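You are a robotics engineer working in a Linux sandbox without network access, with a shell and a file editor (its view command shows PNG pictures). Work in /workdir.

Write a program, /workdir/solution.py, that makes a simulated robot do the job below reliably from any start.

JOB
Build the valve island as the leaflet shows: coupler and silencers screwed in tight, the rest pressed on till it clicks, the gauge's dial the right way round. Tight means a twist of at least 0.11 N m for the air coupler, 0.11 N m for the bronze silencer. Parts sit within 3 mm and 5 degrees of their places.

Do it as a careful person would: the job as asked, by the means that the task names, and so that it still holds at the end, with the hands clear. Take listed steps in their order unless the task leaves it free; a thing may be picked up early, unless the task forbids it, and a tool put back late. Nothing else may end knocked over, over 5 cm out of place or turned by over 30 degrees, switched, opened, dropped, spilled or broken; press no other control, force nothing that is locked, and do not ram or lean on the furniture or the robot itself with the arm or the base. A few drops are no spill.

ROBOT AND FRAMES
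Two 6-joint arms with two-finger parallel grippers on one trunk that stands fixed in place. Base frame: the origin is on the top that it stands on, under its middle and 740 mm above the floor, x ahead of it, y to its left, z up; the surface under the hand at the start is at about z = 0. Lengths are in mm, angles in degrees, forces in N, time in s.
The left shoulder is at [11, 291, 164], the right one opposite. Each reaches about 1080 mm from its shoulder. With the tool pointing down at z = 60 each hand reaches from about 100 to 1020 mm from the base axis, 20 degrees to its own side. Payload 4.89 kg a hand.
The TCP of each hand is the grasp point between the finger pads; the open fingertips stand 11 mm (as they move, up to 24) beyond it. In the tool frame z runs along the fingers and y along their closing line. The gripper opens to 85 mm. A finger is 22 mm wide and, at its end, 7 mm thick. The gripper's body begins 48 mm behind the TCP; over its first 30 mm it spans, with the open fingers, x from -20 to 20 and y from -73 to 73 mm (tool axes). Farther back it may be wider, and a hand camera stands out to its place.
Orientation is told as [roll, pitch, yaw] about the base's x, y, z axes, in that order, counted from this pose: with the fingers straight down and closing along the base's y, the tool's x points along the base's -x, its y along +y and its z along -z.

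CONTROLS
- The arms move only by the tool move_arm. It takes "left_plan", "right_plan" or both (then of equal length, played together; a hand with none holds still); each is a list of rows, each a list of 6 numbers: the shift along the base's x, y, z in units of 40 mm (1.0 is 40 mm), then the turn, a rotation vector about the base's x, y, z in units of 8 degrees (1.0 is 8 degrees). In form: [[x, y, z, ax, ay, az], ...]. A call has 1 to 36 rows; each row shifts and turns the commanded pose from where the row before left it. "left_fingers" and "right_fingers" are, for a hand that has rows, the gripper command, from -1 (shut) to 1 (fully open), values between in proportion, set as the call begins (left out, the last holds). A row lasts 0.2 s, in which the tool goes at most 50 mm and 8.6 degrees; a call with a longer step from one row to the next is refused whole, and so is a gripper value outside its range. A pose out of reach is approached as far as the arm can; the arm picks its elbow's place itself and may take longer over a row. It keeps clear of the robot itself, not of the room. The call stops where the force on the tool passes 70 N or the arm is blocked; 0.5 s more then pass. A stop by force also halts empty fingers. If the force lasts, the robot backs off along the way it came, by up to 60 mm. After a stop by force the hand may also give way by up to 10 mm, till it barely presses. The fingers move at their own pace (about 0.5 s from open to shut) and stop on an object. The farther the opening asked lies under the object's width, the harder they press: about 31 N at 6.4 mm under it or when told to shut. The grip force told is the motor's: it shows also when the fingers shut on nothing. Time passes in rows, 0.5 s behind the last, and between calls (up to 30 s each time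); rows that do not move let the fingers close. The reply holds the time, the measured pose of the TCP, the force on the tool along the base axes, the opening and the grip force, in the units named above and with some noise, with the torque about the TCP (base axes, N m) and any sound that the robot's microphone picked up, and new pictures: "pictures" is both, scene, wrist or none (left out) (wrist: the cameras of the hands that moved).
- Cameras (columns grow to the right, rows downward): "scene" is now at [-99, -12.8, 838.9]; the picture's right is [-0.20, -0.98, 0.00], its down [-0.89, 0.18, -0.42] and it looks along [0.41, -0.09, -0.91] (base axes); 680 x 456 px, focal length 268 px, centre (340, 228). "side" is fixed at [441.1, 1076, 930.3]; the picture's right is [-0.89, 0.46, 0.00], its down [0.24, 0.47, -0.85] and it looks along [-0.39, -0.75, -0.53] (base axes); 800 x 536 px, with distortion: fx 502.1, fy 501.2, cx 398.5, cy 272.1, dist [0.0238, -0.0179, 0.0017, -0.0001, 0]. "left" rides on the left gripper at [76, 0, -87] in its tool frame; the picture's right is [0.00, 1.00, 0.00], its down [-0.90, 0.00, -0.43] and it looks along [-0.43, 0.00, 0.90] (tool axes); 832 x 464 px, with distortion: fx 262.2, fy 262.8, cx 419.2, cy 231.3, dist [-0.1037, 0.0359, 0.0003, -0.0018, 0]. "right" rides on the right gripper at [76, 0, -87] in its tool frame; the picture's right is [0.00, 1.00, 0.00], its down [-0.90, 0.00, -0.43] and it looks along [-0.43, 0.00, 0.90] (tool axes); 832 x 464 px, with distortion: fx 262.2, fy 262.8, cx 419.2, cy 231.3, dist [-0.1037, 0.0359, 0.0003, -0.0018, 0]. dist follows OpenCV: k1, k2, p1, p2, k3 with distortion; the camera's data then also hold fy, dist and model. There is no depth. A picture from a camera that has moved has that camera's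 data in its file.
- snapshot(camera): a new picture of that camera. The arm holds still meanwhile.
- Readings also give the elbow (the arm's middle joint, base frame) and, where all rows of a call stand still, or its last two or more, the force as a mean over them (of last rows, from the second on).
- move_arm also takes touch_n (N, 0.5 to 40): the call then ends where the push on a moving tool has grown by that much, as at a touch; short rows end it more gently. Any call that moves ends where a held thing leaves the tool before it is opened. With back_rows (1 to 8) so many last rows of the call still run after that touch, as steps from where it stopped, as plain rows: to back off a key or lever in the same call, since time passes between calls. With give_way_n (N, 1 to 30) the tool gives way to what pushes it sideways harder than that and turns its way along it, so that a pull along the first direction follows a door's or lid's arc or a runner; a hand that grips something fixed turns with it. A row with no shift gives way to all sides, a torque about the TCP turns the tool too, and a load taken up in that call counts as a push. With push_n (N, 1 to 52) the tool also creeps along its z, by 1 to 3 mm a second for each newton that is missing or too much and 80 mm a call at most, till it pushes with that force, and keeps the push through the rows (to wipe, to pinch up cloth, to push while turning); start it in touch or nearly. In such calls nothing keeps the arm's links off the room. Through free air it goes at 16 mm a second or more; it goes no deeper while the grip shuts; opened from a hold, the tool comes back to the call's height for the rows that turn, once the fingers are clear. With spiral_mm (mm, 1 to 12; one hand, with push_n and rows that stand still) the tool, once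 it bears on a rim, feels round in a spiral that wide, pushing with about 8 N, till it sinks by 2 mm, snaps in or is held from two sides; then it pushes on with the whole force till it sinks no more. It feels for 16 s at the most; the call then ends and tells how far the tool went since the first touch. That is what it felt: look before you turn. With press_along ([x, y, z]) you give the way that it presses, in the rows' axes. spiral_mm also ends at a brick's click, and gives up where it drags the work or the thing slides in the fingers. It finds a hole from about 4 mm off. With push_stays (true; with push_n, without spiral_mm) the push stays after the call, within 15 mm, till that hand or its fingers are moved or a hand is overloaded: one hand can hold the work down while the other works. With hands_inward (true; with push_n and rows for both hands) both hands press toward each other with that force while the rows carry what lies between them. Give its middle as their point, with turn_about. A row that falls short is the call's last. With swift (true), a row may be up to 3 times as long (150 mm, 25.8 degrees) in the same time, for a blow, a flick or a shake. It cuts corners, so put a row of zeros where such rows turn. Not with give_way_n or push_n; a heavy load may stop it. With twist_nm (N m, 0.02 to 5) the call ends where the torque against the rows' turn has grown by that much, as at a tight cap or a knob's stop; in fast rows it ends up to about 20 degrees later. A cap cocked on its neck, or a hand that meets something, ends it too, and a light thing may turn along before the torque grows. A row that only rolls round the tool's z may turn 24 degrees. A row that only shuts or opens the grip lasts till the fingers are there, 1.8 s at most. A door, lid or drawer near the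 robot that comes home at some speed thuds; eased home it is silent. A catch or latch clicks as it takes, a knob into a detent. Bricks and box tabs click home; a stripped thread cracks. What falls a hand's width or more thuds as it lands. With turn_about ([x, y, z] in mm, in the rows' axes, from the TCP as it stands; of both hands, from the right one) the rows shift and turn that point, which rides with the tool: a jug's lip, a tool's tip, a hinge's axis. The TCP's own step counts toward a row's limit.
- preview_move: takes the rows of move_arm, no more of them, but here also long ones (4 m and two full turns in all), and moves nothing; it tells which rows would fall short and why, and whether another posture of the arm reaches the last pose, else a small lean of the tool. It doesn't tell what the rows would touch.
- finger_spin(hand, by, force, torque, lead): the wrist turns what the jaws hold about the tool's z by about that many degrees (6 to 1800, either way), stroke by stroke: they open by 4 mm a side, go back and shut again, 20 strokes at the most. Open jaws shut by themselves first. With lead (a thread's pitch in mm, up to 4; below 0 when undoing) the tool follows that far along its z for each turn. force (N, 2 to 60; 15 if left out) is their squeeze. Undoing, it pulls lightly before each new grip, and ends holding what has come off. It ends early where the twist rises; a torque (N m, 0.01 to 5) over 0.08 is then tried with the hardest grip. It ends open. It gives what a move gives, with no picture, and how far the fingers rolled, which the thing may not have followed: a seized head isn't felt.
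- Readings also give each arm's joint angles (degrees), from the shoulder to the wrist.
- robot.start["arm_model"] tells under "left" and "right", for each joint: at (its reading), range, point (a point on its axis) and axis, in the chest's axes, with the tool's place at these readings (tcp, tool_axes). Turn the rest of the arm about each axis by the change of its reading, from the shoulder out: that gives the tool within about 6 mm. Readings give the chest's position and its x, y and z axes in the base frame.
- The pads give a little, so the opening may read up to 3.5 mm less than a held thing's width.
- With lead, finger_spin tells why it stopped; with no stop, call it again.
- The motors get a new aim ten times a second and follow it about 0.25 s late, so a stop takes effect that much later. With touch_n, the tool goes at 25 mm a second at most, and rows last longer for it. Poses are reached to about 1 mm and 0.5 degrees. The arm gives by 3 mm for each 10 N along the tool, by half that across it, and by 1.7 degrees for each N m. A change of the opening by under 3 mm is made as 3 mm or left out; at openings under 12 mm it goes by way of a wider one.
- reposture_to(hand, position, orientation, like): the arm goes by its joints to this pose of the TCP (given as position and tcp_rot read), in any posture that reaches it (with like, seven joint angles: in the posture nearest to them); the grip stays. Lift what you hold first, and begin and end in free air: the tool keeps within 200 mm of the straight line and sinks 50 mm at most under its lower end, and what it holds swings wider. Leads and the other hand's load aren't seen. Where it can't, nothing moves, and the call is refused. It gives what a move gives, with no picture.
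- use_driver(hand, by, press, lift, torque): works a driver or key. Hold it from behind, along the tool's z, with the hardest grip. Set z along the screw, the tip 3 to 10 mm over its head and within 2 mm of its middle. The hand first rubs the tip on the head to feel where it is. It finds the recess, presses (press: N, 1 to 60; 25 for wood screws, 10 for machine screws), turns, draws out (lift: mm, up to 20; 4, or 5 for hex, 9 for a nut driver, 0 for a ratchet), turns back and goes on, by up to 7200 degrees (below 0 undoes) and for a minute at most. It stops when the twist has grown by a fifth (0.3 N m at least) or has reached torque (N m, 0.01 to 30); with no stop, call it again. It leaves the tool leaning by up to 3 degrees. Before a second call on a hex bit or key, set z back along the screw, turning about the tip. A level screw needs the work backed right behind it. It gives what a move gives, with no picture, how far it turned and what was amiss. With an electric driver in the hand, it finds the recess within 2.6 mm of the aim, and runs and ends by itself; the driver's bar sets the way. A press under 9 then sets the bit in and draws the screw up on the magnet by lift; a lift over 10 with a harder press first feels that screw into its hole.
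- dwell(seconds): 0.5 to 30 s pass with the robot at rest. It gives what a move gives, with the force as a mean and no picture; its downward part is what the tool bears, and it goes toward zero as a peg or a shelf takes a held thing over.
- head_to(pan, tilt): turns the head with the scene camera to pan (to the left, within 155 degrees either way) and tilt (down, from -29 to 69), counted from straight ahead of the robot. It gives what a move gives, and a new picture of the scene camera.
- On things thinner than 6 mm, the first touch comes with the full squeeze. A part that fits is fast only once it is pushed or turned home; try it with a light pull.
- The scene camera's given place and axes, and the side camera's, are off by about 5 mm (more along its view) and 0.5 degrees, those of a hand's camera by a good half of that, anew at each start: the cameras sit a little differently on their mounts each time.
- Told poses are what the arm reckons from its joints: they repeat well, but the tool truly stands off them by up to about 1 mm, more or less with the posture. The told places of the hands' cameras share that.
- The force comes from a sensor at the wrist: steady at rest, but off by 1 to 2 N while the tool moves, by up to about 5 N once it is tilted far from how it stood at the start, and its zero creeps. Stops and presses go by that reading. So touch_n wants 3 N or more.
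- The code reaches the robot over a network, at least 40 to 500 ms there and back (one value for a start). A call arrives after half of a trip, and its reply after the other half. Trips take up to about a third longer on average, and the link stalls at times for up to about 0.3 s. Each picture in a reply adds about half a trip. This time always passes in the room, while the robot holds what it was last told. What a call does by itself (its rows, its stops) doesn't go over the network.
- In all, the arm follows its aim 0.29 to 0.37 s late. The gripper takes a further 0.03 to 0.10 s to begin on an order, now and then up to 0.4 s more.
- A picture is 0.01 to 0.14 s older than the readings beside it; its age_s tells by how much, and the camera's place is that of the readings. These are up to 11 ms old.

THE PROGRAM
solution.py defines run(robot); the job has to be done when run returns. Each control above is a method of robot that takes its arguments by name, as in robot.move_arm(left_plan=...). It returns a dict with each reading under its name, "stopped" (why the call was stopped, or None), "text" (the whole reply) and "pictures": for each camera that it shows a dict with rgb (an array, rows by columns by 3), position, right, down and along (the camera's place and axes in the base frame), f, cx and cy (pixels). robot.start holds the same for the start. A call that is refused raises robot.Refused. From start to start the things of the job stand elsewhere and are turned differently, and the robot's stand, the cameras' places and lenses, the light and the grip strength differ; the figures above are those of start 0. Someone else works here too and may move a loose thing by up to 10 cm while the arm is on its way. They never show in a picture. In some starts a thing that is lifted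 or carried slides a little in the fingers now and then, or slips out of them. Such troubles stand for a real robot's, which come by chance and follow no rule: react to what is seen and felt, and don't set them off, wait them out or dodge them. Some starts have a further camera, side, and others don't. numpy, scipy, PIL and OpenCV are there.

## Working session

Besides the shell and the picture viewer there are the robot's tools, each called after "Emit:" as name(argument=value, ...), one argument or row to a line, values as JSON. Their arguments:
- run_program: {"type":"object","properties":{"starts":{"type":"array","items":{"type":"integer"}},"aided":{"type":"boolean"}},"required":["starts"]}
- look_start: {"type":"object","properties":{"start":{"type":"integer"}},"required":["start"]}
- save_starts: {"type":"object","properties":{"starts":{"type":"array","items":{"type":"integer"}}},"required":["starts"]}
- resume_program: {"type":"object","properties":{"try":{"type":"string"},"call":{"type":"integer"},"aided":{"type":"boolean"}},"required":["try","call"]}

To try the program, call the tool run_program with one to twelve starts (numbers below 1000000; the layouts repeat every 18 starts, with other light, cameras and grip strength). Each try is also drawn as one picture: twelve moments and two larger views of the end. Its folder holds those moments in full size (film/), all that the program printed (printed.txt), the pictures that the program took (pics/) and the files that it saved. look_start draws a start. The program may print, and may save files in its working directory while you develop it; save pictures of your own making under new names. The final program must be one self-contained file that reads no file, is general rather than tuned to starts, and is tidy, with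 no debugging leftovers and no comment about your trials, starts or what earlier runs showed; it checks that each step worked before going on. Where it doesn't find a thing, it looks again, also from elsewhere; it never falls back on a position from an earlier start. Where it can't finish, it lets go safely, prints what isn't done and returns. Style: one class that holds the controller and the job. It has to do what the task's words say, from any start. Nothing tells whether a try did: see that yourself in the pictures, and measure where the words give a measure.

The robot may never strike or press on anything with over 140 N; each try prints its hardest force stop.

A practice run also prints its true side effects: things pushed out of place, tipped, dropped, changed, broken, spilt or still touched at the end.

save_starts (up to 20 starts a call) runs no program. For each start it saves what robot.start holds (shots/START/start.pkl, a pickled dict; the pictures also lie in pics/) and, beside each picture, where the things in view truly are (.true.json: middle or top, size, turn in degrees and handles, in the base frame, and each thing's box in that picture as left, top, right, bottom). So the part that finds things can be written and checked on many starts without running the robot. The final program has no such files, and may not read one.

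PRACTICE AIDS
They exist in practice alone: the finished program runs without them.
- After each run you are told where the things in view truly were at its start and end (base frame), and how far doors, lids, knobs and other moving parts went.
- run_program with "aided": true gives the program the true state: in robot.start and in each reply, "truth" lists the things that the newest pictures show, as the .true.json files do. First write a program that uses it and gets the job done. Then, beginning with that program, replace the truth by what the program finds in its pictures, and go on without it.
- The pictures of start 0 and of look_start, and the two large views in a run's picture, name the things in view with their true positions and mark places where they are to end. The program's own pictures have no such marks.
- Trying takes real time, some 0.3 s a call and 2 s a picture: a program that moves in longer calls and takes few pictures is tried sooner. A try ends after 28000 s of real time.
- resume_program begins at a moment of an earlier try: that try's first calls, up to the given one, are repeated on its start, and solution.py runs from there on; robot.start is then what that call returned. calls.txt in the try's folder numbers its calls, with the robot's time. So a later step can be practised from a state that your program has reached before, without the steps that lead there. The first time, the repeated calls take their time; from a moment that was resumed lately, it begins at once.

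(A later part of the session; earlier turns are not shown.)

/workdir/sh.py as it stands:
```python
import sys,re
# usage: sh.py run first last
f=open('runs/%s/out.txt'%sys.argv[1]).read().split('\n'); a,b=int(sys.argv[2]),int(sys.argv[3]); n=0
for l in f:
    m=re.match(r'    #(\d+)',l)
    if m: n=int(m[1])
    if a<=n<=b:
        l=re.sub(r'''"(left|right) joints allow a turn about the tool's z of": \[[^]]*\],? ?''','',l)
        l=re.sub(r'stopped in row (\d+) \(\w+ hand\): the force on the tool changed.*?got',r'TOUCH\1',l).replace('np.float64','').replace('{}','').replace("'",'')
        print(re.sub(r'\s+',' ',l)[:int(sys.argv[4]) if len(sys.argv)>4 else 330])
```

```bash
cd /workdir; python sh.py 019_start28 185 226 215 | grep -v "^ truth\|> inspect\|right_fingers: 1.0\|left_fingers: 1.0" | head -44; echo; python sh.py 019_start22 379 384 330 | grep "#"
```

```text
 #185 596 move r n16 d[ 39.5 0.3 -17.4] {right_fingers: -0.08} -> p[370. 299.8 89.9] r[ 0.1 0.3 59.9] F[-0.2 -0.6 0.1] g39.6 
 #186 599 move r n3 d[ -0.5 1.1 -54.7] {touch_n: 6} -> p[369.6 301.6 34.7] r[-0.2 -0.4 60.1] F[-0.1 -0.6 0.3] g39.6 
 #187 600 move r n1 d[-0.1 -0.7 0.5] -> p[369.8 300.6 35.8] r[ 0.1 0.3 60.1] F[ 0.2 -0.8 -0.1] g39.6 
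 #188 601 move r n2 d[0. 0. 0.] {right_fingers: -1.0} -> p[369.8 300.7 35.8] r[ 0.1 0.3 60.1] F[ 0.2 -0.2 -0.5] g23.9 
 #189 603 move r n3 d[ 0. 0. 55.] -> p[369.7 300.6 91.3] r[ 0.1 0.3 60.1] F[ 0.1 -0.5 -0.5] g0.0 row 3 (right hand): the held thing left the tool 
603 pick = False (cpu 0.0, #189)
607 inspect = <orange valve [393.2 281.6 12. ] t90 y-102 L0.83> <blue valve [459.1 107.3 25.5] t0 y15 L0.61> (cpu 0.9, #193)
607 recover = None (cpu 0.9, #193)
607 plan = [orange valve right w64 gap79 cost46 pick[395.7 281.1 22.9] lean37 place[376.8 292.2 27.9] lean52 grip[ -0. -10.9 28. ] ] (cpu 0.7, #193)
614 inspect = <orange valve [393.6 281.6 12. ] t90 y-102 L0.84> (cpu 1.0, #197)
614 plan = [orange valve right w64 gap79 cost46 pick[396.1 281.1 22.9] lean38 place[399.1 258.6 27.9] lean52 grip[ -0. -10.9 28. ] ] (cpu 0.7, #197)
 #198 617 move r n4 d[ 41.8 -0.6 -20.2] {right_fingers: 0.86} -> p[395.7 281.3 78. ] r[ 0.1 -37.7 168. ] F[ 0.1 -2.2 0.9] g79.1 
 #199 620 move r n3 d[ 0.4 -0.2 -55.1] {touch_n: 6} -> p[395.8 281.2 22.7] r[ 0. -37.7 167.6] F[ 0.2 -2.1 1.3] g79.1 
 #200 622 move r n2 d[0. 0. 0.] {right_fingers: -1.0} -> p[396. 281.2 23.2] r[ 0.1 -37.7 167.6] F[ 0.4 -2.2 1.2] g63.9 
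 #201 623 move r n3 d[ 0. 0. 55.] -> p[396.3 281. 77.9] r[ 0. -37.5 167.6] F[ 0.1 -1.7 0.6] g25.3 row 3 (right hand): the held thing left the tool 
623 pick = False (cpu 0.0, #201)
628 inspect = <orange valve [385.7 290.1 12. ] t90 y-117 L0.84> <blue valve [458.1 107.4 25.5] t0 y15 L0.64> <green valve [332.1 173.9 12. ] t90 y160 L0.58> (cpu 1.0, #205)
628 recover = None (cpu 1.0, #205)
628 plan = [orange valve right w64 gap79 cost50 pick[388.7 288.6 24.9] lean45 place[397.1 302.7 28.7] lean45 grip[ -0. -12.9 28.8] ] (cpu 0.9, #205)
636 inspect = <orange valve [385.7 290.1 12. ] t90 y-116 L0.82> <green valve [334.3 174.2 12. ] t90 y-29 L0.47> (cpu 0.8, #209)
636 plan = [orange valve right w64 gap79 cost52 pick[387.9 289. 22.9] lean38 place[376.8 292.2 27.9] lean52 grip[ -0. -10.9 28. ] ] (cpu 1.0, #209)
 #210 643 move r n26 d[-34.8 14.2 -19.4] {right_fingers: 0.86} -> p[387.5 288.8 78.9] r[ -0.2 -37.4 154.2] F[ 0. -1.3 0.6] g79.1 
 #211 646 move r n3 d[ 0.4 0.2 -56. ] {touch_n: 6} -> p[387.7 288.7 22.2] r[ -0.2 -37.4 153.7] F[ 0.3 -1.1 0.7] g79.1 
 #212 648 move r n2 d[0. 0. 0.] {right_fingers: -1.0} -> p[388.1 288.6 22.7] r[ -0.2 -37.4 153.6] F[ 0.5 -1.2 0.8] g63.9 
 #213 649 move r n3 d[ 0. 0. 55.] -> p[388.2 288.7 77.4] r[ -0.1 -37.4 153.5] F[ 0.9 -0.9 0.1] g18.9 row 3 (right hand): the held thing left the tool 
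649 pick = False (cpu 0.0, #213)
654 inspect = <orange valve [390.7 292.3 12. ] t90 y-115 L0.85> <blue valve [458.2 107.7 25.5] t0 y15 L0.66> <green valve [333.4 176.1 12. ] t90 y-22 L0.73> (cpu 1.0, #217)
654 recover = None (cpu 1.0, #217)
654 plan = [orange valve right w64 gap79 cost55 pick[393. 291.2 22.9] lean38 place[373.5 290.3 27.9] lean52 grip[ -0. -10.9 28. ] ] (cpu 0.7, #217)
662 inspect = <orange valve [390.9 292.8 12. ] t90 y-114 L0.82> <green valve [333.5 176.2 12. ] t90 y-22 L0.77> (cpu 1.0, #221)
662 plan = [orange valve right w64 gap79 cost54 pick[393.2 291.7 23. ] lean30 place[260.6 262.4 27.9] lean60 grip[ -0. -11. 28.1] ] (cpu 0.7, #221)
 #222 670 move r n26 d[-35.1 15.5 -18.9] {right_fingers: 0.86} -> p[392.1 292.2 78.4] r[ 0.2 -30. 155.6] F[ 0.2 -1.2 1. ] g79.1 
 #223 673 move r n3 d[ 1.1 -0.5 -55.4] {touch_n: 6} -> p[393.1 291.5 22.7] r[ -0.2 -30.1 155.8] F[ 0.3 -1.2 1.1] g79.1 
 #224 674 move r n2 d[0. 0. 0.] {right_fingers: -1.0} -> p[393.3 291.4 23. ] r[ -0.3 -30.1 155.4] F[ 0.1 -1.4 1.1] g63.9 
 #225 675 move r n3 d[ 0. 0. 55.] -> p[393.1 291.3 77.1] r[ -0.2 -30.1 155.4] F[ 0.3 -1.1 -1.1] g63.9 
675 pick = True (cpu 0.0, #225)
 #226 681 move r n23 d[-132.7 -28.9 5.1] -> p[260.8 262.1 83.1] r[ 0. 59.9 9.9] F[ 0.4 -3.6 1.4] g63.9 

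 #379 1198 move l n7 d[179.9 189.3 26.2] -> p[269.9 9.3 121.4] r[ 0. -0.3 44.9] F[-0.6 -0.2 0.4] g16.0 
 #380 1200 move l n2 d[ -0.1 0.5 -37.8] {touch_n: 4} -> p[269.9 10.1 83.5] r[-0.2 0.3 44.9] F[-0.8 0.6 0.5] g16.0 
 #381 1203 move l n9 d[ -0.1 -0.3 -21.9] {touch_n: 3.5} -> p[270.1 9.7 66.6] r[ 0.2 0. 44.9] F[-1. 0.2 1.1] g16.0 row 9 (left hand): TOUCH 
 #382 1211 move l n3 d[0. 0. 0.] {push_n: 38, spiral_mm: 4} -> p[268.9 8.8 61.1] r[ 0. -1.8 45. ] F[-1. 0.7 4.3] g15.6 row 3 (left hand): the force on the tool passed its limit at 70 N (the readings are from after the stop) {the left tool went since the first touch: [-1.2, -0.7, -5.7], stops so far: 1, the hardest at 70 N}
 #383 1230 move l n3 d[0. 0. 0.] {push_n: 46, spiral_mm: 4} -> p[269.8 9.5 61.5] r[ 1. 0. 44.3] F[-0.8 0.7 0.8] g15.6 row 3 (left hand): SANK {the left tool went since the first touch: [0.9, 0.8, 0.5], stops so far: 1, the hardest at 70 N}
 #384 1232 move l n2 d[0. 0. 0.] {left_fingers: -0.44} -> p[269.9 9.4 61.3] r[ 0.9 0. 44.3] F[-0.7 0.5 0.9] g24.6 {stops so far: 1, the hardest at 70 N}
```

```bash
cd /workdir; ls; ls src; cat build.sh; wc -l src/*.py; ls runs | tail -5; df -h /workdir | tail -1
```

```text
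__pycache__
ba0.py
build.sh
cams3.pkl
data.py
ex1.py
fails
fit.pkl
geo.py
inv.pkl
kin0.py
lib0.py
lib1.py
m2.py
meas.py
mkcut.py
mkinv.py
mkset.py
mock.py
o1.txt
o2.txt
old
pics
r4.sh
r8.sh
rp.sh
runs
selffit.py
selffit2.py
set.pkl
sh.py
sheet.py
shots
sil.pkl
sm.py
solution.py
src
src_v1
src_v2
start0
t1.py
t10.py
t11.py
t12.py
t13.py
t14.py
t15.py
t16.py
t17.py
t18.py
t19.py
t2.py
t20.py
t21.py
t22.py
t23.py
t24.py
t25.py
t26.py
t27.py
t28.py
t3.py
t4.py
t5.py
t6.py
t7.py
t8.py
t9.py
tf.py
tp.py
tq.py
tr.py
ts.py
v
vw.py
a_geo.py
b_model.py
c_vision.py
d_ctrl.py
e_job.py
x_arm.py
x_dial.py
x_drop.py
x_find.py
x_log.py
x_survey.py
#!/bin/bash
cd /workdir/src; cat a_geo.py b_model.py c_vision.py d_ctrl.py $(ls e_job.py 2>/dev/null) "$@" > ../solution.py; python -m py_compile ../solution.py
  302 src/a_geo.py
  225 src/b_model.py
  437 src/c_vision.py
  353 src/d_ctrl.py
  313 src/e_job.py
   19 src/x_arm.py
   11 src/x_dial.py
   33 src/x_drop.py
   11 src/x_find.py
   67 src/x_log.py
   37 src/x_survey.py
 1808 total
021_start24
021_start25
021_start29
021_start32
021_start45
/dev/vda        252G  3.9G   78G   5% /
```

```bash
cd /workdir; cat src/d_ctrl.py
```

```text
# ----------------------------------------------------------------------------------------------------
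# The controller and the job
# ----------------------------------------------------------------------------------------------------

class ValveIslandBuilder:
    """Moves the arms, keeps track of the bench and builds the island."""

    def __init__(self, robot):
        self.robot = robot
        self.state = robot.start
        self.random = np.random.default_rng(0)
        self.grips = {kind.name: grips_for(kind) for kind in KINDS}
        # For each hand: how its camera sits off the told pose, and where that arm has the manifold.
        self.mount = {hand: HERE for hand in HANDS}
        self.manifold_for = {}
        self.manifold = self.leaflet = None
        self.furniture, self.loose, self.fitted = [TALL_THINGS], [], []
        # The hands that aren't parked, and the move whose part is in a hand.
        self.out = set(HANDS)
        self.held = None
        self.clicked = False
        # The kind of part that was last searched for.
        self.strayed = None
        self.least_room = LEAST_ROOM
        # For each hand and kind of part: what its grips cost on top for having failed in this step.
        self.doubts = defaultdict(float)

    # ----- readings and plain moves -----

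    def tool(self, hand):
        pose = shift(*self.state[hand + "_position"])
        pose[:3, :3] = Rotation.from_euler("xyz", self.state[hand + "_tcp_rot"], degrees=True).as_matrix()
        return pose @ TOOL_DOWN

    def joints(self, hand):
        return np.delete(np.array(self.state[hand + "_joint angles"], float), 2)

    def gap(self, hand):
        return min(max(self.state[hand + "_finger_gap"], 0.0), FULLY_OPEN)

    def stopped_by(self, reason):
        return reason in (self.state["stopped"] or "")

    def play(self, hand, rows, gap=None, **options):
        """Plays rows of shifts and turns; tells whether all of them ran."""
        rows = (np.asarray(rows, float) / [40, 40, 40, 8, 8, 8]).tolist()
        if gap is not None:
            options[hand + "_fingers"] = 2 * min(gap / FULLY_OPEN, 1) - 1
        for first in range(0, len(rows), 36):
            self.state = self.robot.move_arm(**{hand + "_plan": rows[first:first + 36]}, **options)
            heard = str(self.state.get("heard"))
            self.clicked = (self.clicked or "snap" in heard) and not heard.endswith("pop")
            if self.state["stopped"] or any("out of reach" in key for key in self.state):
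                return False
        return True

    def glide(self, hand, goal, stride=25.0, **options):
        """Goes straight to a pose."""
        moved, turned = step_between(self.tool(hand), goal)
        count = max(1, math.ceil(length(moved) / stride), math.ceil(length(turned) / 6))
        return self.play(hand, [np.append(moved, turned) / count] * count, **options)

    def rise(self, hand, height):
        return self.glide(hand, shift(z=height) @ self.tool(hand))

    def lower(self, hand, goal, slowly_from):
        """Goes down toward a pose till the tool touches something; tells how far over the pose that is."""
        if self.glide(hand, shift(z=slowly_from) @ goal, touch_n=4):
            self.glide(hand, shift(z=-5) @ goal, 2.5, touch_n=3.5)
        return self.tool(hand)[2, 3] - goal[2, 3]

    def set_fingers(self, hand, gap):
        self.play(hand, np.zeros((2, 6)), gap=gap)

    # ----- keeping clear of things -----

    def obstacles(self):
        return self.furniture + solids_of(self.loose + self.fitted)

    def clearance(self, hand, joints, gap, load=()):
        """For each set of joint angles: the room left to all things, the lowest point's height, and
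        what is to spare before the robot is too near to itself. The load's points ride with the tool.
        """
        room, lowest, to_spare = np.full((3, len(joints)), -99.0)
        valid = np.flatnonzero(np.isfinite(joints).all(-1))
        if len(valid):
            other_joints = self.joints(OTHER[hand]) if self.manifold is None else PARKED
            to_spare[valid] = room_to_itself(hand, arm_shape(hand, joints[valid], gap)[1], other_joints)
        free = to_spare > -10
        if free.any():
            middles, radii = arm_balls(*arm_shape(hand, joints[free], gap), gap, load)
            lows, highs = (middles - radii[:, None]).min(1), (middles + radii[:, None]).max(1)
            bottoms, nearest = middles[..., 2] - radii, np.full(middles.shape[:2], 20.0)
            for box in self.obstacles():
                reach = np.abs(box.pose[:3, :3]) @ box.half + 20
                low, high = place_of(box.pose) - reach, place_of(box.pose) + reach
                postures = np.flatnonzero(((lows < high) & (highs > low)).all(1))
                posture, ball = np.nonzero(bottoms[postures] < high[2])
                near = postures[posture], ball
                nearest[near] = np.minimum(nearest[near], distance_to([box], middles[near]) - radii[ball])
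            room[free], lowest[free] = nearest.min(1), bottoms.min(1)
        return room, lowest, to_spare

    def route(self, hand, goal, gap):
        """The shortest free way to the goal's joint angles among some by way of raised poses, or None."""
        start, known = self.joints(hand), {}
        load = () if self.held is None else carried(inverse(self.held.grip), self.held.kind.points)
        room, lowest, to_spare = np.min(self.clearance(hand, np.array([start, goal]), gap, load), 1)
        needed = np.clip([0.7 * room, lowest - 12, to_spare - 3], [1, 1, -5], [14, 75, 3])

        def is_free(a, b):
            key = (a.tobytes(), b.tobytes())
            if a is not b and key not in known:
                joints = np.linspace(a, b, 4 * len(joint_path(hand, [a, b])))
                free = (np.transpose(self.clearance(hand, joints, gap, load)) >= needed).all(1)
                # A way that begins too near to something only has to get clear and stay so.
                known[key] = free[min(np.argmax(free), 7) if a is start else 0:].all()
            return a is b or known[key]

        ways = [(start, a, b, goal) for a, b in itertools.product(vias(hand, start), vias(hand, goal))]
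        ways.sort(key=lambda way: length(np.diff(way, axis=0) * [1, 1, 1, 0.4, 0.4, 0.3]).sum())
        for way in ways:
            if all(is_free(way[k], way[k + 1]) for k in (0, 2, 1)):
                return [start] + [b for a, b in zip(way, way[1:]) if a is not b]
        return None

    def travel(self, hand, goal, gap=None):
        """Takes an arm through free air to the goal's joint angles; tells whether it got there."""
        if goal is not PARKED and not self.park(OTHER[hand]):
            return False
        for _ in range(2):
            way = self.route(hand, goal, self.gap(hand) if gap is None else gap)
            if way is None:
                return False
            poses, _ = arm_shape(hand, joint_path(hand, way))
            self.out.add(hand)
            self.play(hand, np.concatenate(step_between(poses[:-1], poses[1:]), -1), gap=gap)
            if self.held is not None and not self.holds():
                return False
            if np.abs(self.joints(hand) - goal).max() < 4:
                return True
        return False

    def park(self, hand):
        """Folds an arm up and back, away from the bench."""
        if hand in self.out and self.travel(hand, PARKED):
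            self.out.discard(hand)
        return hand not in self.out

    def effort(self, hand, joints):
        """How far an arm has to go to each set of joint angles, a change of arms included."""
        if hand not in self.out:
            return 260 + 0.3 * np.abs(joints[..., 5])
        return length((joints - self.joints(hand)) * [1, 1, 1, 0.5, 0.5, 0.5])

    # ----- finding the fixture -----

    def fold_up(self):
        """Parks both arms, keeping above anything that may stand on the bench."""
        for hand in HANDS:
            self.rise(hand, max(0.0, 400 - self.tool(hand)[2, 3]))
        outer_first = sorted(HANDS, key=lambda hand: MIRROR[hand] * self.tool(hand)[1, 3])
        return all(self.park(hand) for hand in outer_first)

    def spot_manifold(self, middle, spread, height):
        """The manifold's pose if it shows near a point of the bench from some height, else None."""
        view = self.look_at([*middle, 0], height, yaw=0)
        if view is None:
            return None
        low, high = np.subtract(middle, spread), np.add(middle, spread)
        score, pose = match_manifold(view, low, high, np.arange(-45, 46, 3), 4.0)
        if score < 0.6:
            return None
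        middle, yaws = pose[:2, 3], bearing(pose[:3, 0]) + np.arange(-2, 2.1, 0.5)
        return match_manifold(view, middle - 10, middle + 10, yaws, 2.0)[1]

    def spot_leaflet(self, manifold):
        """The room that the leaflet takes up behind the manifold, told in the manifold's frame, or None."""
        guess, matches = manifold @ shift(200), []
        for aside in (0, -100, 100):
            view = self.look_at(place_of(guess @ shift(60, aside, 110)), 450, slant=(-24, 0), yaw=0)
            if view is not None:
                matches.append(match_leaflet(view, guess))
                if matches[-1][0] > 0.4:
                    break
        contrast, front = max(matches, key=lambda match: match[0], default=(0, None))
        return leaflet_solid(inverse(manifold) @ front) if contrast > 0.15 else None

    def find_fixture(self):
        """Finds the manifold, in two views that agree, and the leaflet; tells whether it has."""
        self.furniture = [TALL_THINGS, FAR_AHEAD]
        for middle in OVERVIEWS:
            guess = self.spot_manifold(middle, (200, 500), 500)
            manifold = None if guess is None else self.spot_manifold(guess[:2, 3], 20, 440)
            self.leaflet = None if manifold is None else self.spot_leaflet(manifold)
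            if self.leaflet is not None:
                self.manifold = manifold
                self.furnish()
                return True
        return False

    def furnish(self):
        """Puts the fixed things where the manifold's place says that they are."""
        self.furniture = placed(self.manifold, FIXTURE + PINS + SURROUNDINGS + [self.leaflet])

    def snapshot(self, hand):
        view = make_view(self.robot.snapshot(camera=hand)["pictures"][hand])
        view.pose, view.hand = view.told @ self.mount[hand], hand
        return view

    def look_at(self, target, distance, hands=HANDS, slant=(0.0, 0.0), yaw=None, unlike=None):
        """Takes a picture of a point from above, or as near to the wished slant and yaw as an arm gets.

        With an earlier view as unlike, the camera keeps away from where it stood for that one.
        """
        stances = lattice(np.arange(0, 360, 45), (0, 12, 24, 36), np.arange(0, 360, 30), (0, 40))
        around, tilt, roll, farther = stances[(stances[:, 1] > 0) | (stances[:, 0] == 0)].T
        camera = place_of(CAMERA_IN_TOOL)
        poses = shift(*target) @ turn("z", around) @ turn("y", tilt) @ turn("z", roll - around) @ TOOL_DOWN
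        poses = poses @ shift(0.1 * distance - camera[0], 0, -camera[2] - distance - farther)
        costs = 10 * length(tilt[:, None] * heading(around)[:, :2] - slant) + 2 * farther
        costs += self.random.uniform(0, 15, len(costs))
        if yaw is not None:
            costs += 2 * np.abs(wrapped(roll - yaw))
        if unlike is not None:
            apart = length((place_of(poses @ CAMERA_IN_TOOL) - place_of(unlike.pose)) * LEVEL)
            costs += 15 * np.maximum(70 - apart, 0)
        choices = []
        for hand in hands:
            joints = joints_for(hand, poses)
            reached = np.isfinite(joints).all(1)
            totals = costs[reached] + 0.6 * self.effort(hand, joints[reached])
            choices += zip(totals, itertools.repeat(hand), joints[reached])
        choices.sort(key=lambda choice: choice[0])
        for first in range(0, len(choices), 40):
            _, arms, goals = zip(*choices[first:first + 40])
            room = {hand: np.min(self.clearance(hand, np.array(goals), FULLY_OPEN), 0) for hand in set(arms)}
            for k in [k for k, hand in enumerate(arms) if room[hand][k] > 14][:2]:
                if self.travel(arms[k], goals[k], FULLY_OPEN):
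                    return self.snapshot(arms[k])
        return None

    def calibrate(self, hand):
        """Finds how a hand's camera sits and where that arm has the manifold; tells whether it has."""
        views = []
        for along, distance, slant, yaw in (
                (0, 250, (0, 0), 0), (90, 170, (0, 0), 0), (70, 200, (0, 24), 90),
                (0, 220, (-24, 0), 180), (-70, 200, (0, -24), -90), (-90, 170, (0, 0), 0)):
            target = place_of(self.manifold @ shift(-10, along, MANIFOLD_TOP))
            views.append(self.look_at(target, distance, [hand], slant, yaw))
        fit = fit_camera([view for view in views if view is not None], self.manifold)
        if fit is not None:
            self.mount[hand], self.manifold = fit
            self.manifold_for[hand] = self.manifold
            self.furnish()
        return fit is not None

    # ----- finding the parts -----

    def known(self, kind):
        return [part for part in self.loose if part.kind is kind]

    def forget(self, parts):
        self.loose = [part for part in self.loose if all(part is not other for other in parts)]

    def study(self, target, distance, hands=HANDS, unlike=None):
        """Like look_at, with the picture's colours read."""
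        view = self.look_at(target, distance, hands, unlike=unlike)
        if view is not None:
            manifold = self.manifold_for.get(view.hand, self.manifold)
            screens = placed(manifold, SURROUNDINGS + [self.leaflet])
            screens += placed(HERE, solids_of(self.fitted), 2.5)
            links = {hand: list(arm_shape(hand, self.joints(hand))[1].values()) for hand in HANDS}
            in_view = MAST + links[view.hand][:5] + links[OTHER[view.hand]]
            read_colours(view, map_view(view, manifold, screens, in_view))
        return view

    def take_stock(self, views, wanted=lambda point: True, least=0.3):
        """Brings the list of loose parts up to date with what the views show; gives the parts found."""
        def is_gone(part):
            seeing = [view for view in views if shows(view, middle_of(part))]
            return seeing and wanted(middle_of(part)) and likeness(seeing, part.kind, part.pose) < -0.1

        self.forget([part for part in self.loose if is_gone(part)])
        kinds = [kind for kind in KINDS if any(kind is step[0] for step in STEPS[len(self.fitted):])]
        manifold = self.manifold_for.get(views[0].hand, self.manifold)
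        found = find_parts(views, manifold, kinds, self.strayed, wanted, least)
        self.forget([part for part in self.loose if distance_to(solids_of(found), middle_of(part)) < 3])
        self.loose += found
        return found

    def survey(self, low, high, distance):
        """Looks over a stretch of the bench, told in the manifold's frame, and takes stock."""
        cells = plane(low, high, 0, 45).reshape(-1, 3) + self.random.uniform(0, 20, 3) * LEVEL
        unseen = carried(self.manifold, cells[distance_to([self.leaflet], cells) > 15])
        for base in (0 * UP, *SHOULDER.values()):
            unseen = unseen[length((unseen - base) * LEVEL) > 75]
        side, views = -1 if "right" in self.out else 1, []
        while len(unseen):
            # Strip by strip, beginning on the side of the arm that is out.
            last = place_of(views[-1].pose) if views else 0 * UP
            first = unseen[np.argmax(side * unseen[:, 1] // 200 * 1000 - length(unseen - last))]
            view = self.study(unseen[length(unseen - first) < 0.6 * distance].mean(0), distance)
            done = length(unseen - first) < 1
            if view is not None:
                views.append(view)
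                near = length(unseen - place_of(view.pose)) < 1.35 * distance
                done |= near & [shows(view, cell, 32) for cell in unseen]
            if done.sum() < 4:
                done |= length(unseen - first) < 100
            unseen = unseen[~done]
        return self.take_stock(views) if views else []

    def inspect(self, point, hands=HANDS, distance=175):
        """Takes stock round a point from two near views."""
        point = point * LEVEL + UP * max(point[2] - 15, 0)
        first = self.study(point, distance, hands) or self.study(point, distance)
        if first is None:
            return []
        second = self.study(point, distance, [first.hand], unlike=first)
        views = [first] if second is None else [first, second]
        return self.take_stock(views, lambda other: length(other - point) < distance - 25, 0.42)

    def search(self, kind, count, likely=()):
        """Looks round some likely points, then over ever more of the bench, till so many parts are known."""
        looks = [partial(self.inspect, point * LEVEL, distance=260) for point in likely]
        looks += [partial(self.survey, *SEARCHES[0])]
        looks += [partial(self.inspect, point, distance=200) for point in carried(self.manifold, NOOKS)]
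        looks += [partial(self.survey, *region) for region in SEARCHES[1:]]
        for look_round in looks:
            if len(self.known(kind)) < count:
                self.strayed = kind
                look_round()

    def locate(self, kind, home):
        """Chooses a loose part of a kind and looks at it closely; gives it, or None if it isn't there."""
        here = place_of(self.tool("left" if "left" in self.out else "right"))

        def trouble(part):
            doubt = -3 * min(part.likeness, 0.55) + self.random.uniform(0, 0.1)
            return length(middle_of(part) - here) / 500 - part.pose[2, 2] / 2 + doubt

        def distance(part):
            return length(middle_of(part) - middle_of(chosen))

        chosen = min(self.known(kind), key=trouble)
        move = self.plan(chosen, home)
        found = self.inspect(middle_of(chosen), [move.hand] if move else HANDS)
        found = [part for part in found if part.kind is kind and distance(part) < 45]
        chosen.likeness = min(chosen.likeness, 0.55) - 0.13
        if found or chosen.likeness < 0.2:
            self.forget([chosen])
        return min(found, key=distance, default=None)
```

```bash
cd /workdir; cat src/e_job.py; cat src/x_log.py; cat sm.py
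```

```text
    # ----- planning -----

    def access(self, hand, kind, poses, chosen, spare):
        """For each chosen grip on a part in one of the poses: the cost of the best way, and the tool's pose.

        The fingers come straight down, open by so much to spare.
        """
        grips = self.grips[kind.name]
        tools = poses[:, None] @ grips.poses
        lean, askew = 180 - tilt_of(tools), np.abs(tools[..., 2, 1])
        costs = np.full(lean.shape, np.inf)
        for width in np.unique(grips.widths[chosen]):
            where = np.flatnonzero(chosen & (grips.widths == width) & (lean < 63) & (askew < 0.4))
            some = tools.reshape(-1, 4, 4)[where]
            low, high = joints_for(hand, some), joints_for(hand, shift(z=HOVER) @ some)
            reached = np.abs(high - low).max(1) < 40
            where, low, high = where[reached], low[reached], high[reached]
            gap = min(width + spare, FULLY_OPEN)
            room, lowest, to_spare = self.clearance(hand, low, gap, fingertip_corners(width))
            free = (room > self.least_room) & (lowest > 1) & (to_spare > 0)
            room_above, _, to_spare_above = self.clearance(hand, high[free], gap)
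            to_spare[free] = np.minimum(to_spare[free], to_spare_above)
            free[free] = (room_above > 3) & (to_spare_above > 0)
            cramped = np.maximum(5 - room, 0) + np.maximum(12 - to_spare, 0)
            costs.flat[where[free]] = (5 * cramped + 0.03 * self.effort(hand, high))[free]
        costs += (lean / 14) ** 2 + 60 * askew + self.random.uniform(0, 2, costs.shape)
        return Record(costs=costs.min(0), tools=tools[costs.argmin(0), np.arange(len(grips.poses))])

    def picks(self, hand, kind, pose, chosen):
        """Like access, for taking a part: with the fingers well open or, where there is no room, barely."""
        grips = self.grips[kind.name]
        wide = self.access(hand, kind, alike(kind, pose), chosen, 15)
        narrow = self.access(hand, kind, alike(kind, pose), chosen & (wide.costs.min() > 25), 6)
        tight = narrow.costs + 12 < wide.costs
        costs = np.where(tight, narrow.costs + 12, wide.costs) + grips.costs + self.doubts[hand, kind.name]
        return Record(costs=costs, gaps=grips.widths + np.where(tight, 6, 15),
                      tools=np.where(tight[:, None, None], narrow.tools, wide.tools))

    def best_move(self, kind, picks, places, final):
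        """The cheapest move, given each hand's ways to take a part and to place it; or None."""
        grips, moves = self.grips[kind.name], []
        for hand, place in places.items():
            pick = picks[hand]
            k = (pick.costs + place.costs).argmin()
            moves.append(Record(kind=kind, hand=hand, final=final, cost=pick.costs[k] + place.costs[k],
                                grip=grips.poses[k], width=grips.widths[k], lean=grips.leans[k],
                                gap=pick.gaps[k], pick=pick.tools[k], place=place.tools[k]))
        return min((move for move in moves if move.cost < np.inf), key=lambda move: move.cost, default=None)

    def free_spots(self, start, end):
        """Places on the mat with room round them, and their costs; the handiest between two points first."""
        spots = carried(self.manifold, plane((-260, -450), (280, 430), 0, 40).reshape(-1, 3))
        room = distance_to(self.obstacles(), spots + 10 * UP)
        for base, radius in ((0 * UP, 90), (SHOULDER["left"], 110), (SHOULDER["right"], 110)):
            room = np.minimum(room, length((spots - base) * LEVEL) - radius)
        costs = 0.05 * length(spots - start) + 0.03 * length(spots - end) + 0.4 * np.maximum(85 - room, 0)
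        costs += self.random.uniform(0, 3, len(spots))
        chosen = []
        for k in np.argsort(costs):
            if room[k] > 48 and all(length(spots[k] - spot) > 50 + 1.5 * len(chosen) for spot, _ in chosen):
                chosen.append((spots[k], costs[k]))
        return chosen

    def plan_rest(self, kind, pose, rests, chosen, home, then, enough):
        """The best of enough moves that leave a part on a free spot, in one of some sets of poses.

        Only moves count for which then, given the part's new pose, finds a way to go on.
        """
        picks = {hand: self.picks(hand, kind, pose, chosen) for hand in HANDS}
        cheap = {hand: way.costs < np.sort(way.costs)[16] for hand, way in picks.items()}
        cheap = {hand: grips for hand, grips in cheap.items() if grips.any()}
        spots = self.free_spots(place_of(pose), place_of(self.manifold @ home)) if cheap else []
        moves = []
        for (spot, cost), rest in itertools.product(spots, rests):
            places = {hand: self.access(hand, kind, shift(*spot) @ rest, cheap[hand], 8) for hand in cheap}
            move = self.best_move(kind, picks, places, False)
            following = move and then(move.place @ inverse(move.grip))
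            if following:
                move.cost += cost + following.cost
                moves.append(move)
            if len(moves) == enough:
                break
        return min(moves, key=lambda move: move.cost, default=None)

    def plan_laying(self, kind, pose, home, then, most_tilt=180, enough=1):
        """Like plan_rest, for laying a part down in any way, if possible with the same side up."""
        rests = [part_pose(kind, np.array([0, 0, height, bearing(pose[:3, 2]), tilt, roll]))
                 for look in kind.looks for tilt, roll, height in look.rests if tilt <= most_tilt]
        rests.sort(key=lambda rest: -rest[2, :3] @ pose[2, :3])
        rests = [turn("z", quarter + np.arange(-30, 31, 30)) @ rest
                 for rest in rests[:3] for quarter in (0, 90, -90, 180)]
        return self.plan_rest(kind, pose, rests, self.grips[kind.name].leans >= 0, home, then, enough)

    def plan(self, part, home):
        """The first move on a part's way home: fit it, stand it up, or lay it where that can be done."""
        kind, grips = part.kind, self.grips[part.kind.name]
        straight = (grips.leans <= (0 if kind.threaded else 30)) & ~grips.rough
        self.forget([part])
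        homes = {hand: self.access(hand, kind, alike(kind, manifold @ home), straight, 8)
                 for hand, manifold in self.manifold_for.items()}
        homes = {hand: way for hand, way in homes.items() if np.isfinite(way.costs).any()}
        for way in homes.values():
            way.costs += 0.5 * grips.leans + 0.3 * (grips.widths - kind.widths[0])

        def fit(pose):
            if pose[2, 2] < 0.95:
                return None
            picks = {hand: self.picks(hand, kind, pose, np.isfinite(homes[hand].costs)) for hand in homes}
            return self.best_move(kind, picks, homes, True)

        def stand(pose, enough=1):
            rests = [turn("z", np.arange(0, 360, 20))]
            return self.plan_rest(kind, pose, rests, (grips.leans < 63) & ~grips.rough, home, fit, enough)

        def lay(pose, enough=1):
            return self.plan_laying(kind, pose, home, stand, 90, enough)

        move = None
        if homes:
            move = fit(part.pose) or stand(part.pose, 3) or lay(part.pose, 2)
            move = move or self.plan_laying(kind, part.pose, home, lay)
        self.loose.append(part)
        return move

    def plan_clearing(self, part, home):
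        """A move that takes a loose part's neighbour out of the way, and that neighbour; or two Nones."""
        for other in sorted(self.loose, key=lambda other: length(middle_of(other) - middle_of(part))):
            if other is not part and distance_to(other.solids, middle_of(part)) < 55:
                self.forget([other])
                move = self.plan_laying(other.kind, other.pose, home, lambda pose: Record(cost=0), enough=2)
                self.loose.append(other)
                if move:
                    return move, other
        return None, None

    # ----- handling a part -----

    def holds(self):
        return self.held is not None and -6 < self.gap(self.held.hand) - self.held.width < 4.5

    def come_over(self, hand, pose, gap=None):
        return self.travel(hand, joints_for(hand, shift(z=HOVER) @ pose), gap)

    def let_go(self, hand, gap):
        self.held = None
        self.set_fingers(hand, gap)
        self.rise(hand, HOVER)

    def get_rid_of_load(self):
        """Sets what is still held down on whatever lies under it."""
        if self.holds():
            hand = self.held.hand
            self.lower(hand, shift(z=30 - self.tool(hand)[2, 3]) @ self.tool(hand), 20)
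            self.let_go(hand, self.held.width + 8)
        self.held = None

    def pick(self, move):
        """Takes the part under the hand and lifts it; tells whether the hand has it."""
        hand = move.hand
        if self.glide(hand, move.pick, touch_n=6):
            if length(place_of(self.tool(hand) - move.pick)) > 0.8:
                self.glide(hand, move.pick)
            self.set_fingers(hand, 0)
            self.held = move
            if self.holds():
                self.rise(hand, HOVER)
                return self.holds()
        self.let_go(hand, move.gap)
        return False

    def put_down(self, move, pose, highest=9):
        """Sets the held part down with the tool at a pose; tells whether that worked."""
        if not self.come_over(move.hand, pose):
            return False
        if self.lower(move.hand, pose, 9) > highest or not self.holds():
            self.glide(move.hand, shift(z=HOVER) @ pose)
            return False
        self.let_go(move.hand, move.width + 8)
        self.loose.append(make_part(move.kind, pose @ inverse(move.grip), likeness=1.0))
        return True

    def fit(self, move):
        """Puts the held part into its place and fastens it; tells whether it is fast."""
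        if not self.come_over(move.hand, move.place):
            return False
        fasten = self.screw_in if move.kind.threaded else self.press_in
        if self.lower(move.hand, move.place, 17) < 17 and self.holds() and fasten(move):
            return True
        self.glide(move.hand, shift(z=HOVER) @ move.place)
        return False

    def feel_home(self, hand, force):
        """Presses the held part down, feeling round for its place; tells whether it has found it."""
        self.play(hand, np.zeros((3, 6)), push_n=force, spiral_mm=4, press_along=[0, 0, -1])
        return self.stopped_by("two sides") and self.holds()

    def screw_in(self, move):
        """Screws the held part in till it is tight; if its thread doesn't run true, takes it out again."""
        hand, turned = move.hand, 0
        if not self.feel_home(hand, move.kind.push):
            return False
        for _ in range(12):
            self.state = self.robot.finger_spin(hand=hand, by=MOST_TURN + 60 - turned, lead=PITCH,
                                                torque=TIGHT)
            turned += self.state.get("fingers rolled", 0)
            if self.state["stopped"] or turned > MOST_TURN:
                break
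        if self.stopped_by("torque asked") and turned > LEAST_TURN:
            self.let_go(hand, move.width + 10)
            return True
        self.state = self.robot.finger_spin(hand=hand, by=-min(turned + 180, 1800), lead=-PITCH)
        self.set_fingers(hand, 0)
        return False

    def press_in(self, move):
        """Presses the held part on till it clicks, with the shut fingertips if it slides in the grip."""
        hand, self.clicked = move.hand, False
        for force in range(move.kind.push, 47, 8):
            if not self.clicked and self.holds():
                self.feel_home(hand, force)
        if not self.clicked and self.tool(hand)[2, 3] > move.place[2, 3] + 3:
            return False
        self.let_go(hand, move.width + 8)
        crown = place_of(move.place @ inverse(move.grip) @ shift(*move.kind.crown))
        on_top = shift(*crown - place_of(move.place)) @ move.place @ shift(z=-fingertip(0))
        for force in (40, 50):
            if not self.clicked:
                self.glide(hand, shift(z=15) @ on_top, gap=0)
                if self.lower(hand, on_top, 10) > -4:
                    self.play(hand, np.zeros((5, 6)), push_n=force, press_along=[0, 0, -1])
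                self.rise(hand, HOVER)
        return self.clicked

    def carry_out(self, move):
        return self.pick(move) and (self.fit(move) if move.final else self.put_down(move, move.place))

    def dial_is_right(self, home):
        """Tells whether the gauge stands the right way round in its port; if not, it counts as loose."""
        gauge_at_home = make_part(GAUGE, self.manifold @ home, likeness=1.0)
        self.loose.append(gauge_at_home)
        for part in self.inspect(middle_of(gauge_at_home)):
            moved, turned = step_between(gauge_at_home.pose, part.pose)
            if part.kind is GAUGE and length(moved) < 3 and length(turned) < DIAL_TOLERANCE:
                self.forget([part])
                return True
        return False

    def recover(self, move):
        """After a move has failed: puts back what is still held, or looks for what got away."""
        count, stop = len(self.known(move.kind)) + 1, place_of(self.tool(move.hand))
        grips = self.grips[move.kind.name]
        same = (grips.leans == move.lean) & (grips.widths == move.width)
        self.doubts[move.hand, move.kind.name] += 4.0 * same
        if self.holds() and self.put_down(move, move.pick, HOVER):
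            self.inspect(stop * LEVEL, distance=220)
        self.get_rid_of_load()
        self.search(move.kind, count, [(stop + place_of(move.pick)) / 2, stop, place_of(move.pick)])

    # ----- the job -----

    def do_step(self, kind, home):
        """Fits one part, with as many moves and new tries as that takes; tells whether it is done."""
        self.least_room = LEAST_ROOM
        self.doubts.clear()
        for _ in range(TRIES):
            self.search(kind, 1)
            if not self.known(kind):
                return False
            part = self.locate(kind, home)
            if part is None:
                continue
            move = self.plan(part, home)
            if move is None:
                move, part = self.plan_clearing(part, home)
            if move is None:
                self.least_room = max(self.least_room - 1, -4)
            elif self.come_over(move.hand, move.pick, move.gap):
                self.forget([part])
                if not self.carry_out(move):
                    self.recover(move)
                elif move.final and (kind is not GAUGE or self.dial_is_right(home)):
                    self.fitted.append(make_part(kind, self.manifold @ home))
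                    return True
        return False

    def assemble(self):
        """Finds everything and takes the leaflet's steps in their order, as far as they work."""
        if not (self.fold_up() and self.find_fixture()):
            return
        for hand in ("left", "right"):
            if not self.calibrate(hand):
                self.calibrate(hand)
        self.survey(*SEARCHES[0])
        for kind, x, y in STEPS:
            if not self.do_step(kind, shift(x, y, MANIFOLD_TOP - kind.sinks)):
                return

    def build(self):
        """Does the job, takes the hands clear and says what is left undone."""
        try:
            self.assemble()
        except self.robot.Refused as refusal:
            print("The robot refused a call:", refusal)
        self.get_rid_of_load()
        for hand in HANDS:
            self.park(hand)
        if len(self.fitted) < len(STEPS):
            print("Not fitted:", ", ".join(kind.name for kind, _, _ in STEPS[len(self.fitted):]))


def run(robot):
    ValveIslandBuilder(robot).build()

import sys,time,pickle,os
np.set_printoptions(suppress=True,precision=1,linewidth=200)
class Logged:
    def __init__(s,robot):
        s.r=robot; s.start=robot.start; s.Refused=robot.Refused; s.n=0; s.truth=[]; s.pics=[]; s.t=0
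    def __getattr__(s,name):
        f=getattr(s.r,name)
        def call(**k):
            r=f(**k); s.n+=1; s.t=r.get('time_s',s.t)
            if name=='snapshot':
                s.truth=r.get('truth') or []; s.last=r['pictures'][k['camera']]; return r
            h=k.get('hand') or ('left' if 'left_plan' in k else 'right')
            pl=np.array(k.get(h+'_plan',[[0]*6]))
            opt={a:(round(float(b),2) if isinstance(b,float) else b) for a,b in k.items() if 'plan' not in a and a!='hand'}
            known=('time_s','stopped','text','pictures','truth','chest position','chest axes','head pan, tilt')
            extra={a[:60]:b for a,b in r.items() if a not in known and not a.startswith(('left_','right_','stopped in')) and 'joints allow' not in a and 'hardest' not in a}
            stopped=(r['stopped'] or '').split('; the commanded')[0].replace('the force on the tool changed by as much as was asked','TOUCH').replace('it sank and bears again, or is held from two sides','SANK').replace('stopped in ','')
            opt.pop('press_along',0)
            print('    #%d %.0f %s %s n%d d%s %s -> p%s r%s F%s g%.1f %s %s'%(s.n,r['time_s'],name[:4],h[0],len(pl),40*pl.sum(0)[:3],opt or '',np.array(r[h+'_position']),np.array(r[h+'_tcp_rot']),np.array(r[h+'_wrist_force']),r[h+'_finger_gap'],stopped,extra or ''))
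            return r
        return call
def tilt(T): return np.degrees(np.arccos(np.clip(T[2,2],-1,1)))
def show(x):
    if isinstance(x,Record) and hasattr(x,'pick'): return '[%s %s w%.0f gap%.0f cost%.0f pick%s lean%.0f place%s lean%.0f grip%s %s]'%(x.kind.name,x.hand,x.width,x.gap,x.cost,x.pick[:3,3],180-tilt(x.pick),x.place[:3,3],180-tilt(x.place),x.grip[:3,3],'FINAL' if x.final else '')
    if isinstance(x,Record) and hasattr(x,'solids'): return '<%s %s t%.0f y%.0f L%.2f>'%(x.kind.name,middle_of(x),tilt(x.pose),bearing(x.pose[:3,0]),getattr(x,'likeness',9))
    if isinstance(x,Record) and hasattr(x,'pieces'): return x.name
    if isinstance(x,(list,tuple)): return ' '.join(map(show,x))
    if isinstance(x,np.ndarray) and x.shape==(4,4): return str(x[:3,3])
    return str(x)
def instrument(b,L):
    def wrap(name,args=False):
        f=getattr(b,name)
        def g(*a,**k):
            t=time.process_time()
            if args: print('%.0f > %s %s'%(L.t,name,show(a)))
            r=f(*a,**k)
            if name=='route':
                if r is None: print('%.0f NOROUTE %s %s -> %s'%(L.t,a[0],b.joints(a[0]),a[1]))
                return r
            print('%.0f %s = %s (cpu %.1f, #%d)'%(L.t,name,show(r),time.process_time()-t,L.n))
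            if name=='inspect':
                for p in r:
                    c=[t for t in L.truth if length(np.array(t['centre'])-middle_of(p))<15]
                    print('      truth',p.kind.name,[(t['name'],middle_of(p)-t['centre']) for t in c] if L.truth else '')
            return r
        setattr(b,name,g)
    study,stock=b.study,b.take_stock
    def study2(*a,**k):
        v=study(*a,**k)
        if v is not None:
            p=L.last; v.raw=dict(pic={k:p[k] for k in p if k!='rgb'},png=cv2.imencode('.png',p['rgb'][:290])[1],pose=v.pose,hand=v.hand,joints={h:b.joints(h) for h in MIRROR},truth=L.truth,n=L.n)
        return v
    def stock2(views,*a):
        before=[(p.kind.name,p.pose) for p in b.loose]; r=stock(views,*a)
        pickle.dump(dict(views=[v.raw for v in views],man=b.manifold_for,leaflet=b.leaflet,fitted=[(p.kind.name,p.pose) for p in b.fitted],before=before,found=[(p.kind.name,p.pose,p.likeness) for p in r],close=bool(a)),open('views_%04d.pkl'%L.n,'wb'))
        return r
    b.study,b.take_stock=study2,stock2
    for n in 'fold_up find_fixture calibrate survey plan plan_clearing pick put_down fit recover route dial_is_right'.split(): wrap(n)
    for n in 'inspect do_step'.split(): wrap(n,True)
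def logged(robot):
    sys.stdout=open("out.txt","w",buffering=1)
    L=Logged(robot); b=ValveIslandBuilder(L); instrument(b,L); return b,L
def run(robot):
    b,L=logged(robot)
    b.build()
    print('END',L.t,'cpu',time.process_time(),'fitted',len(b.fitted))
import sys,re,glob
for f in sorted(glob.glob('runs/%s_start*/out.txt'%sys.argv[1])):
    L=open(f).read().split('\n'); print('==',f[5:-8],L[-2][:80]); kind=''; out=[]
    for l in L:
        m=re.match(r'\d+ > do_step (\w+)',l)
        if m: kind=m[1][:3]
        m=re.match(r'\d+ (pick|put_down|fit) = False.*#(\d+)',l)
        if m: out.append('%s:%s#%s'%(kind,m[1],m[2]))
        m=re.match(r'\d+ (survey|plan_clearing) .*#(\d+)',l)
        if m and kind: out.append('%s:%s#%s'%(kind,m[1].upper(),m[2]))
        if re.match(r'\d+ plan = None',l): out.append(kind+':noplan')
        if 'NOROUTE' in l: out.append(kind+':noroute')
        m=re.match(r'    #(\d+)',l)
        if m:
            for w,t in (('left the tool','DROP'),('leant','LEANT'),('blocked','BLOCKED'),('passed','FORCE'),('out of reach','REACH'),('pop','POP'),('crack','CRACK'),('backed off','BACKED')):
                if w in l: out.append('%s#%s'%(t,m[1]))
            if "'push_n': 46" in l: out.append('p46#'+m[1])
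            if re.search(r"'push_n': (40|50)",l): out.append('TIP#'+m[1])
    print('  ',' '.join(out)[:1500])
```

```bash
cd /workdir; cat src/a_geo.py | head -150
```

```text
"""Builds the valve island: coupler, silencers, valves, fittings and gauge, in that order.

The hand cameras find the manifold, are calibrated on its ports, and find the loose parts. A part that
lies is first stood up on the mat. Then it is taken from above and screwed in till the twist is reached,
or pressed on till it clicks.

Lengths are in mm, angles in degrees. Poses are 4 x 4 matrices in the base frame, and the helpers take
whole stacks of them. A part's frame has its origin at its foot and z toward its top.
"""
import itertools
import math
from collections import defaultdict
from functools import partial
from types import SimpleNamespace as Record

import cv2
import numpy as np
from scipy.ndimage import map_coordinates
from scipy.optimize import least_squares, minimize
from scipy.spatial.transform import Rotation

# ----------------------------------------------------------------------------------------------------
# Poses and shapes
# ----------------------------------------------------------------------------------------------------

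HERE = np.eye(4)
UP = np.array([0.0, 0.0, 1.0])
LEVEL = np.array([1.0, 1.0, 0.0])
TOOL_DOWN = np.diag([-1.0, 1.0, -1.0, 1.0])


def length(v):
    return np.linalg.norm(v, axis=-1)


def dot(a, b):
    return (a * b).sum(-1)


def wrapped(degrees):
    return (degrees + 180) % 360 - 180


def grid(*axes):
    """Every combination of the axes' values, as one flat array for each axis."""
    return [a.ravel() for a in np.meshgrid(*[np.asarray(a, float) for a in axes], indexing="ij")]


def lattice(*axes):
    """Every combination of the axes' values, one to a row."""
    return np.stack(grid(*axes), -1)


def shift(x=0.0, y=0.0, z=0.0):
    offset = np.stack(np.broadcast_arrays(x, y, z), -1)
    pose = np.tile(np.eye(4), offset.shape[:-1] + (1, 1))
    pose[..., :3, 3] = offset
    return pose


def turn(axis, degrees):
    angle = np.radians(degrees)
    i, j = {"x": (1, 2), "y": (2, 0), "z": (0, 1)}[axis]
    pose = np.tile(np.eye(4), np.shape(angle) + (1, 1))
    pose[..., i, i] = pose[..., j, j] = np.cos(angle)
    pose[..., j, i], pose[..., i, j] = np.sin(angle), -np.sin(angle)
    return pose


def from_axes(x, y, z, origin):
    pose = shift(*np.moveaxis(np.asarray(origin, float), -1, 0))
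    pose[..., :3, :3] = np.stack([x, y, z], -1)
    return pose


def inverse(pose):
    return np.linalg.inv(pose)


def place_of(pose):
    return pose[..., :3, 3]


def carried(pose, points):
    """Points of a pose's frame, told in the frame that the pose is given in."""
    return np.asarray(points, float) @ np.swapaxes(pose[..., :3, :3], -1, -2) + pose[..., None, :3, 3]


def bearing(v):
    return np.degrees(np.arctan2(v[..., 1], v[..., 0]))


def heading(degrees):
    """Level unit vectors with these bearings."""
    return turn("z", degrees)[..., :3, 0]


def tilt_of(pose):
    """The angle between a pose's z axis and the vertical."""
    return np.degrees(np.arccos(np.clip(pose[..., 2, 2], -1, 1)))


def step_between(a, b):
    """Shift and rotation vector that lead from pose a to pose b."""
    rotation = Rotation.from_matrix(b[..., :3, :3] @ np.swapaxes(a[..., :3, :3], -1, -2))
    return place_of(b) - place_of(a), rotation.as_rotvec(degrees=True)


def solid(pose, low, high):
    """A box between two corners in a pose's frame."""
    low, high = np.array(low, float), np.array(high, float)
    return Record(pose=pose @ shift(*(low + high) / 2), half=(high - low) / 2)


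def placed(pose, boxes, grown=0.0):
    """Boxes of a pose's frame, told in the frame that the pose is given in."""
    return [Record(pose=pose @ box.pose, half=box.half + grown) for box in boxes]


def distance_to(boxes, points):
    """Signed distance of points from the nearest of some boxes."""
    nearest = np.full(np.shape(points)[:-1], np.inf)
    for box in boxes:
        over = np.abs((points - place_of(box.pose)) @ box.pose[:3, :3]) - box.half
        nearest = np.minimum(nearest, length(np.maximum(over, 0)) + np.minimum(over.max(-1), 0))
    return nearest


def capsule_gap(a, b):
    """Distance between two capsules, each (one end, other end, radius)."""
    u, v, w = a[1] - a[0], b[1] - b[0], a[0] - b[0]
    uu, vv, uv, uw, vw = dot(u, u), dot(v, v), dot(u, v), dot(u, w), dot(v, w)
    s = np.clip((uv * vw - uw * vv) / (uu * vv - uv * uv + 1e-6), 0, 1)
    t = np.clip((uv * s + vw) / vv, 0, 1)
    s = np.clip((uv * t - uw) / uu, 0, 1)
    return length(w + u * s[..., None] - v * t[..., None]) - a[2] - b[2]


# ----------------------------------------------------------------------------------------------------
# The robot
# ----------------------------------------------------------------------------------------------------

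HANDS = ("right", "left")
MIRROR = {"right": 1.0, "left": -1.0}
OTHER = {"right": "left", "left": "right"}
SHOULDER = {"right": np.array([60.0, -420.0, 164.0]), "left": np.array([60.0, 420.0, 164.0])}
UPPER_ARM, FOREARM, WRIST_SIDE, WRIST_AHEAD, TOOL_LENGTH = 425.0, 392.0, 134.0, 100.0, 242.0
JOINT_LOW = np.array([-168, -90, 18, -62, 32, -170])
JOINT_HIGH = np.array([168, 108, 157.5, 268, 143, 170])
PARKED = np.array([85.0, -20, 46, 26, 90, 0])
```

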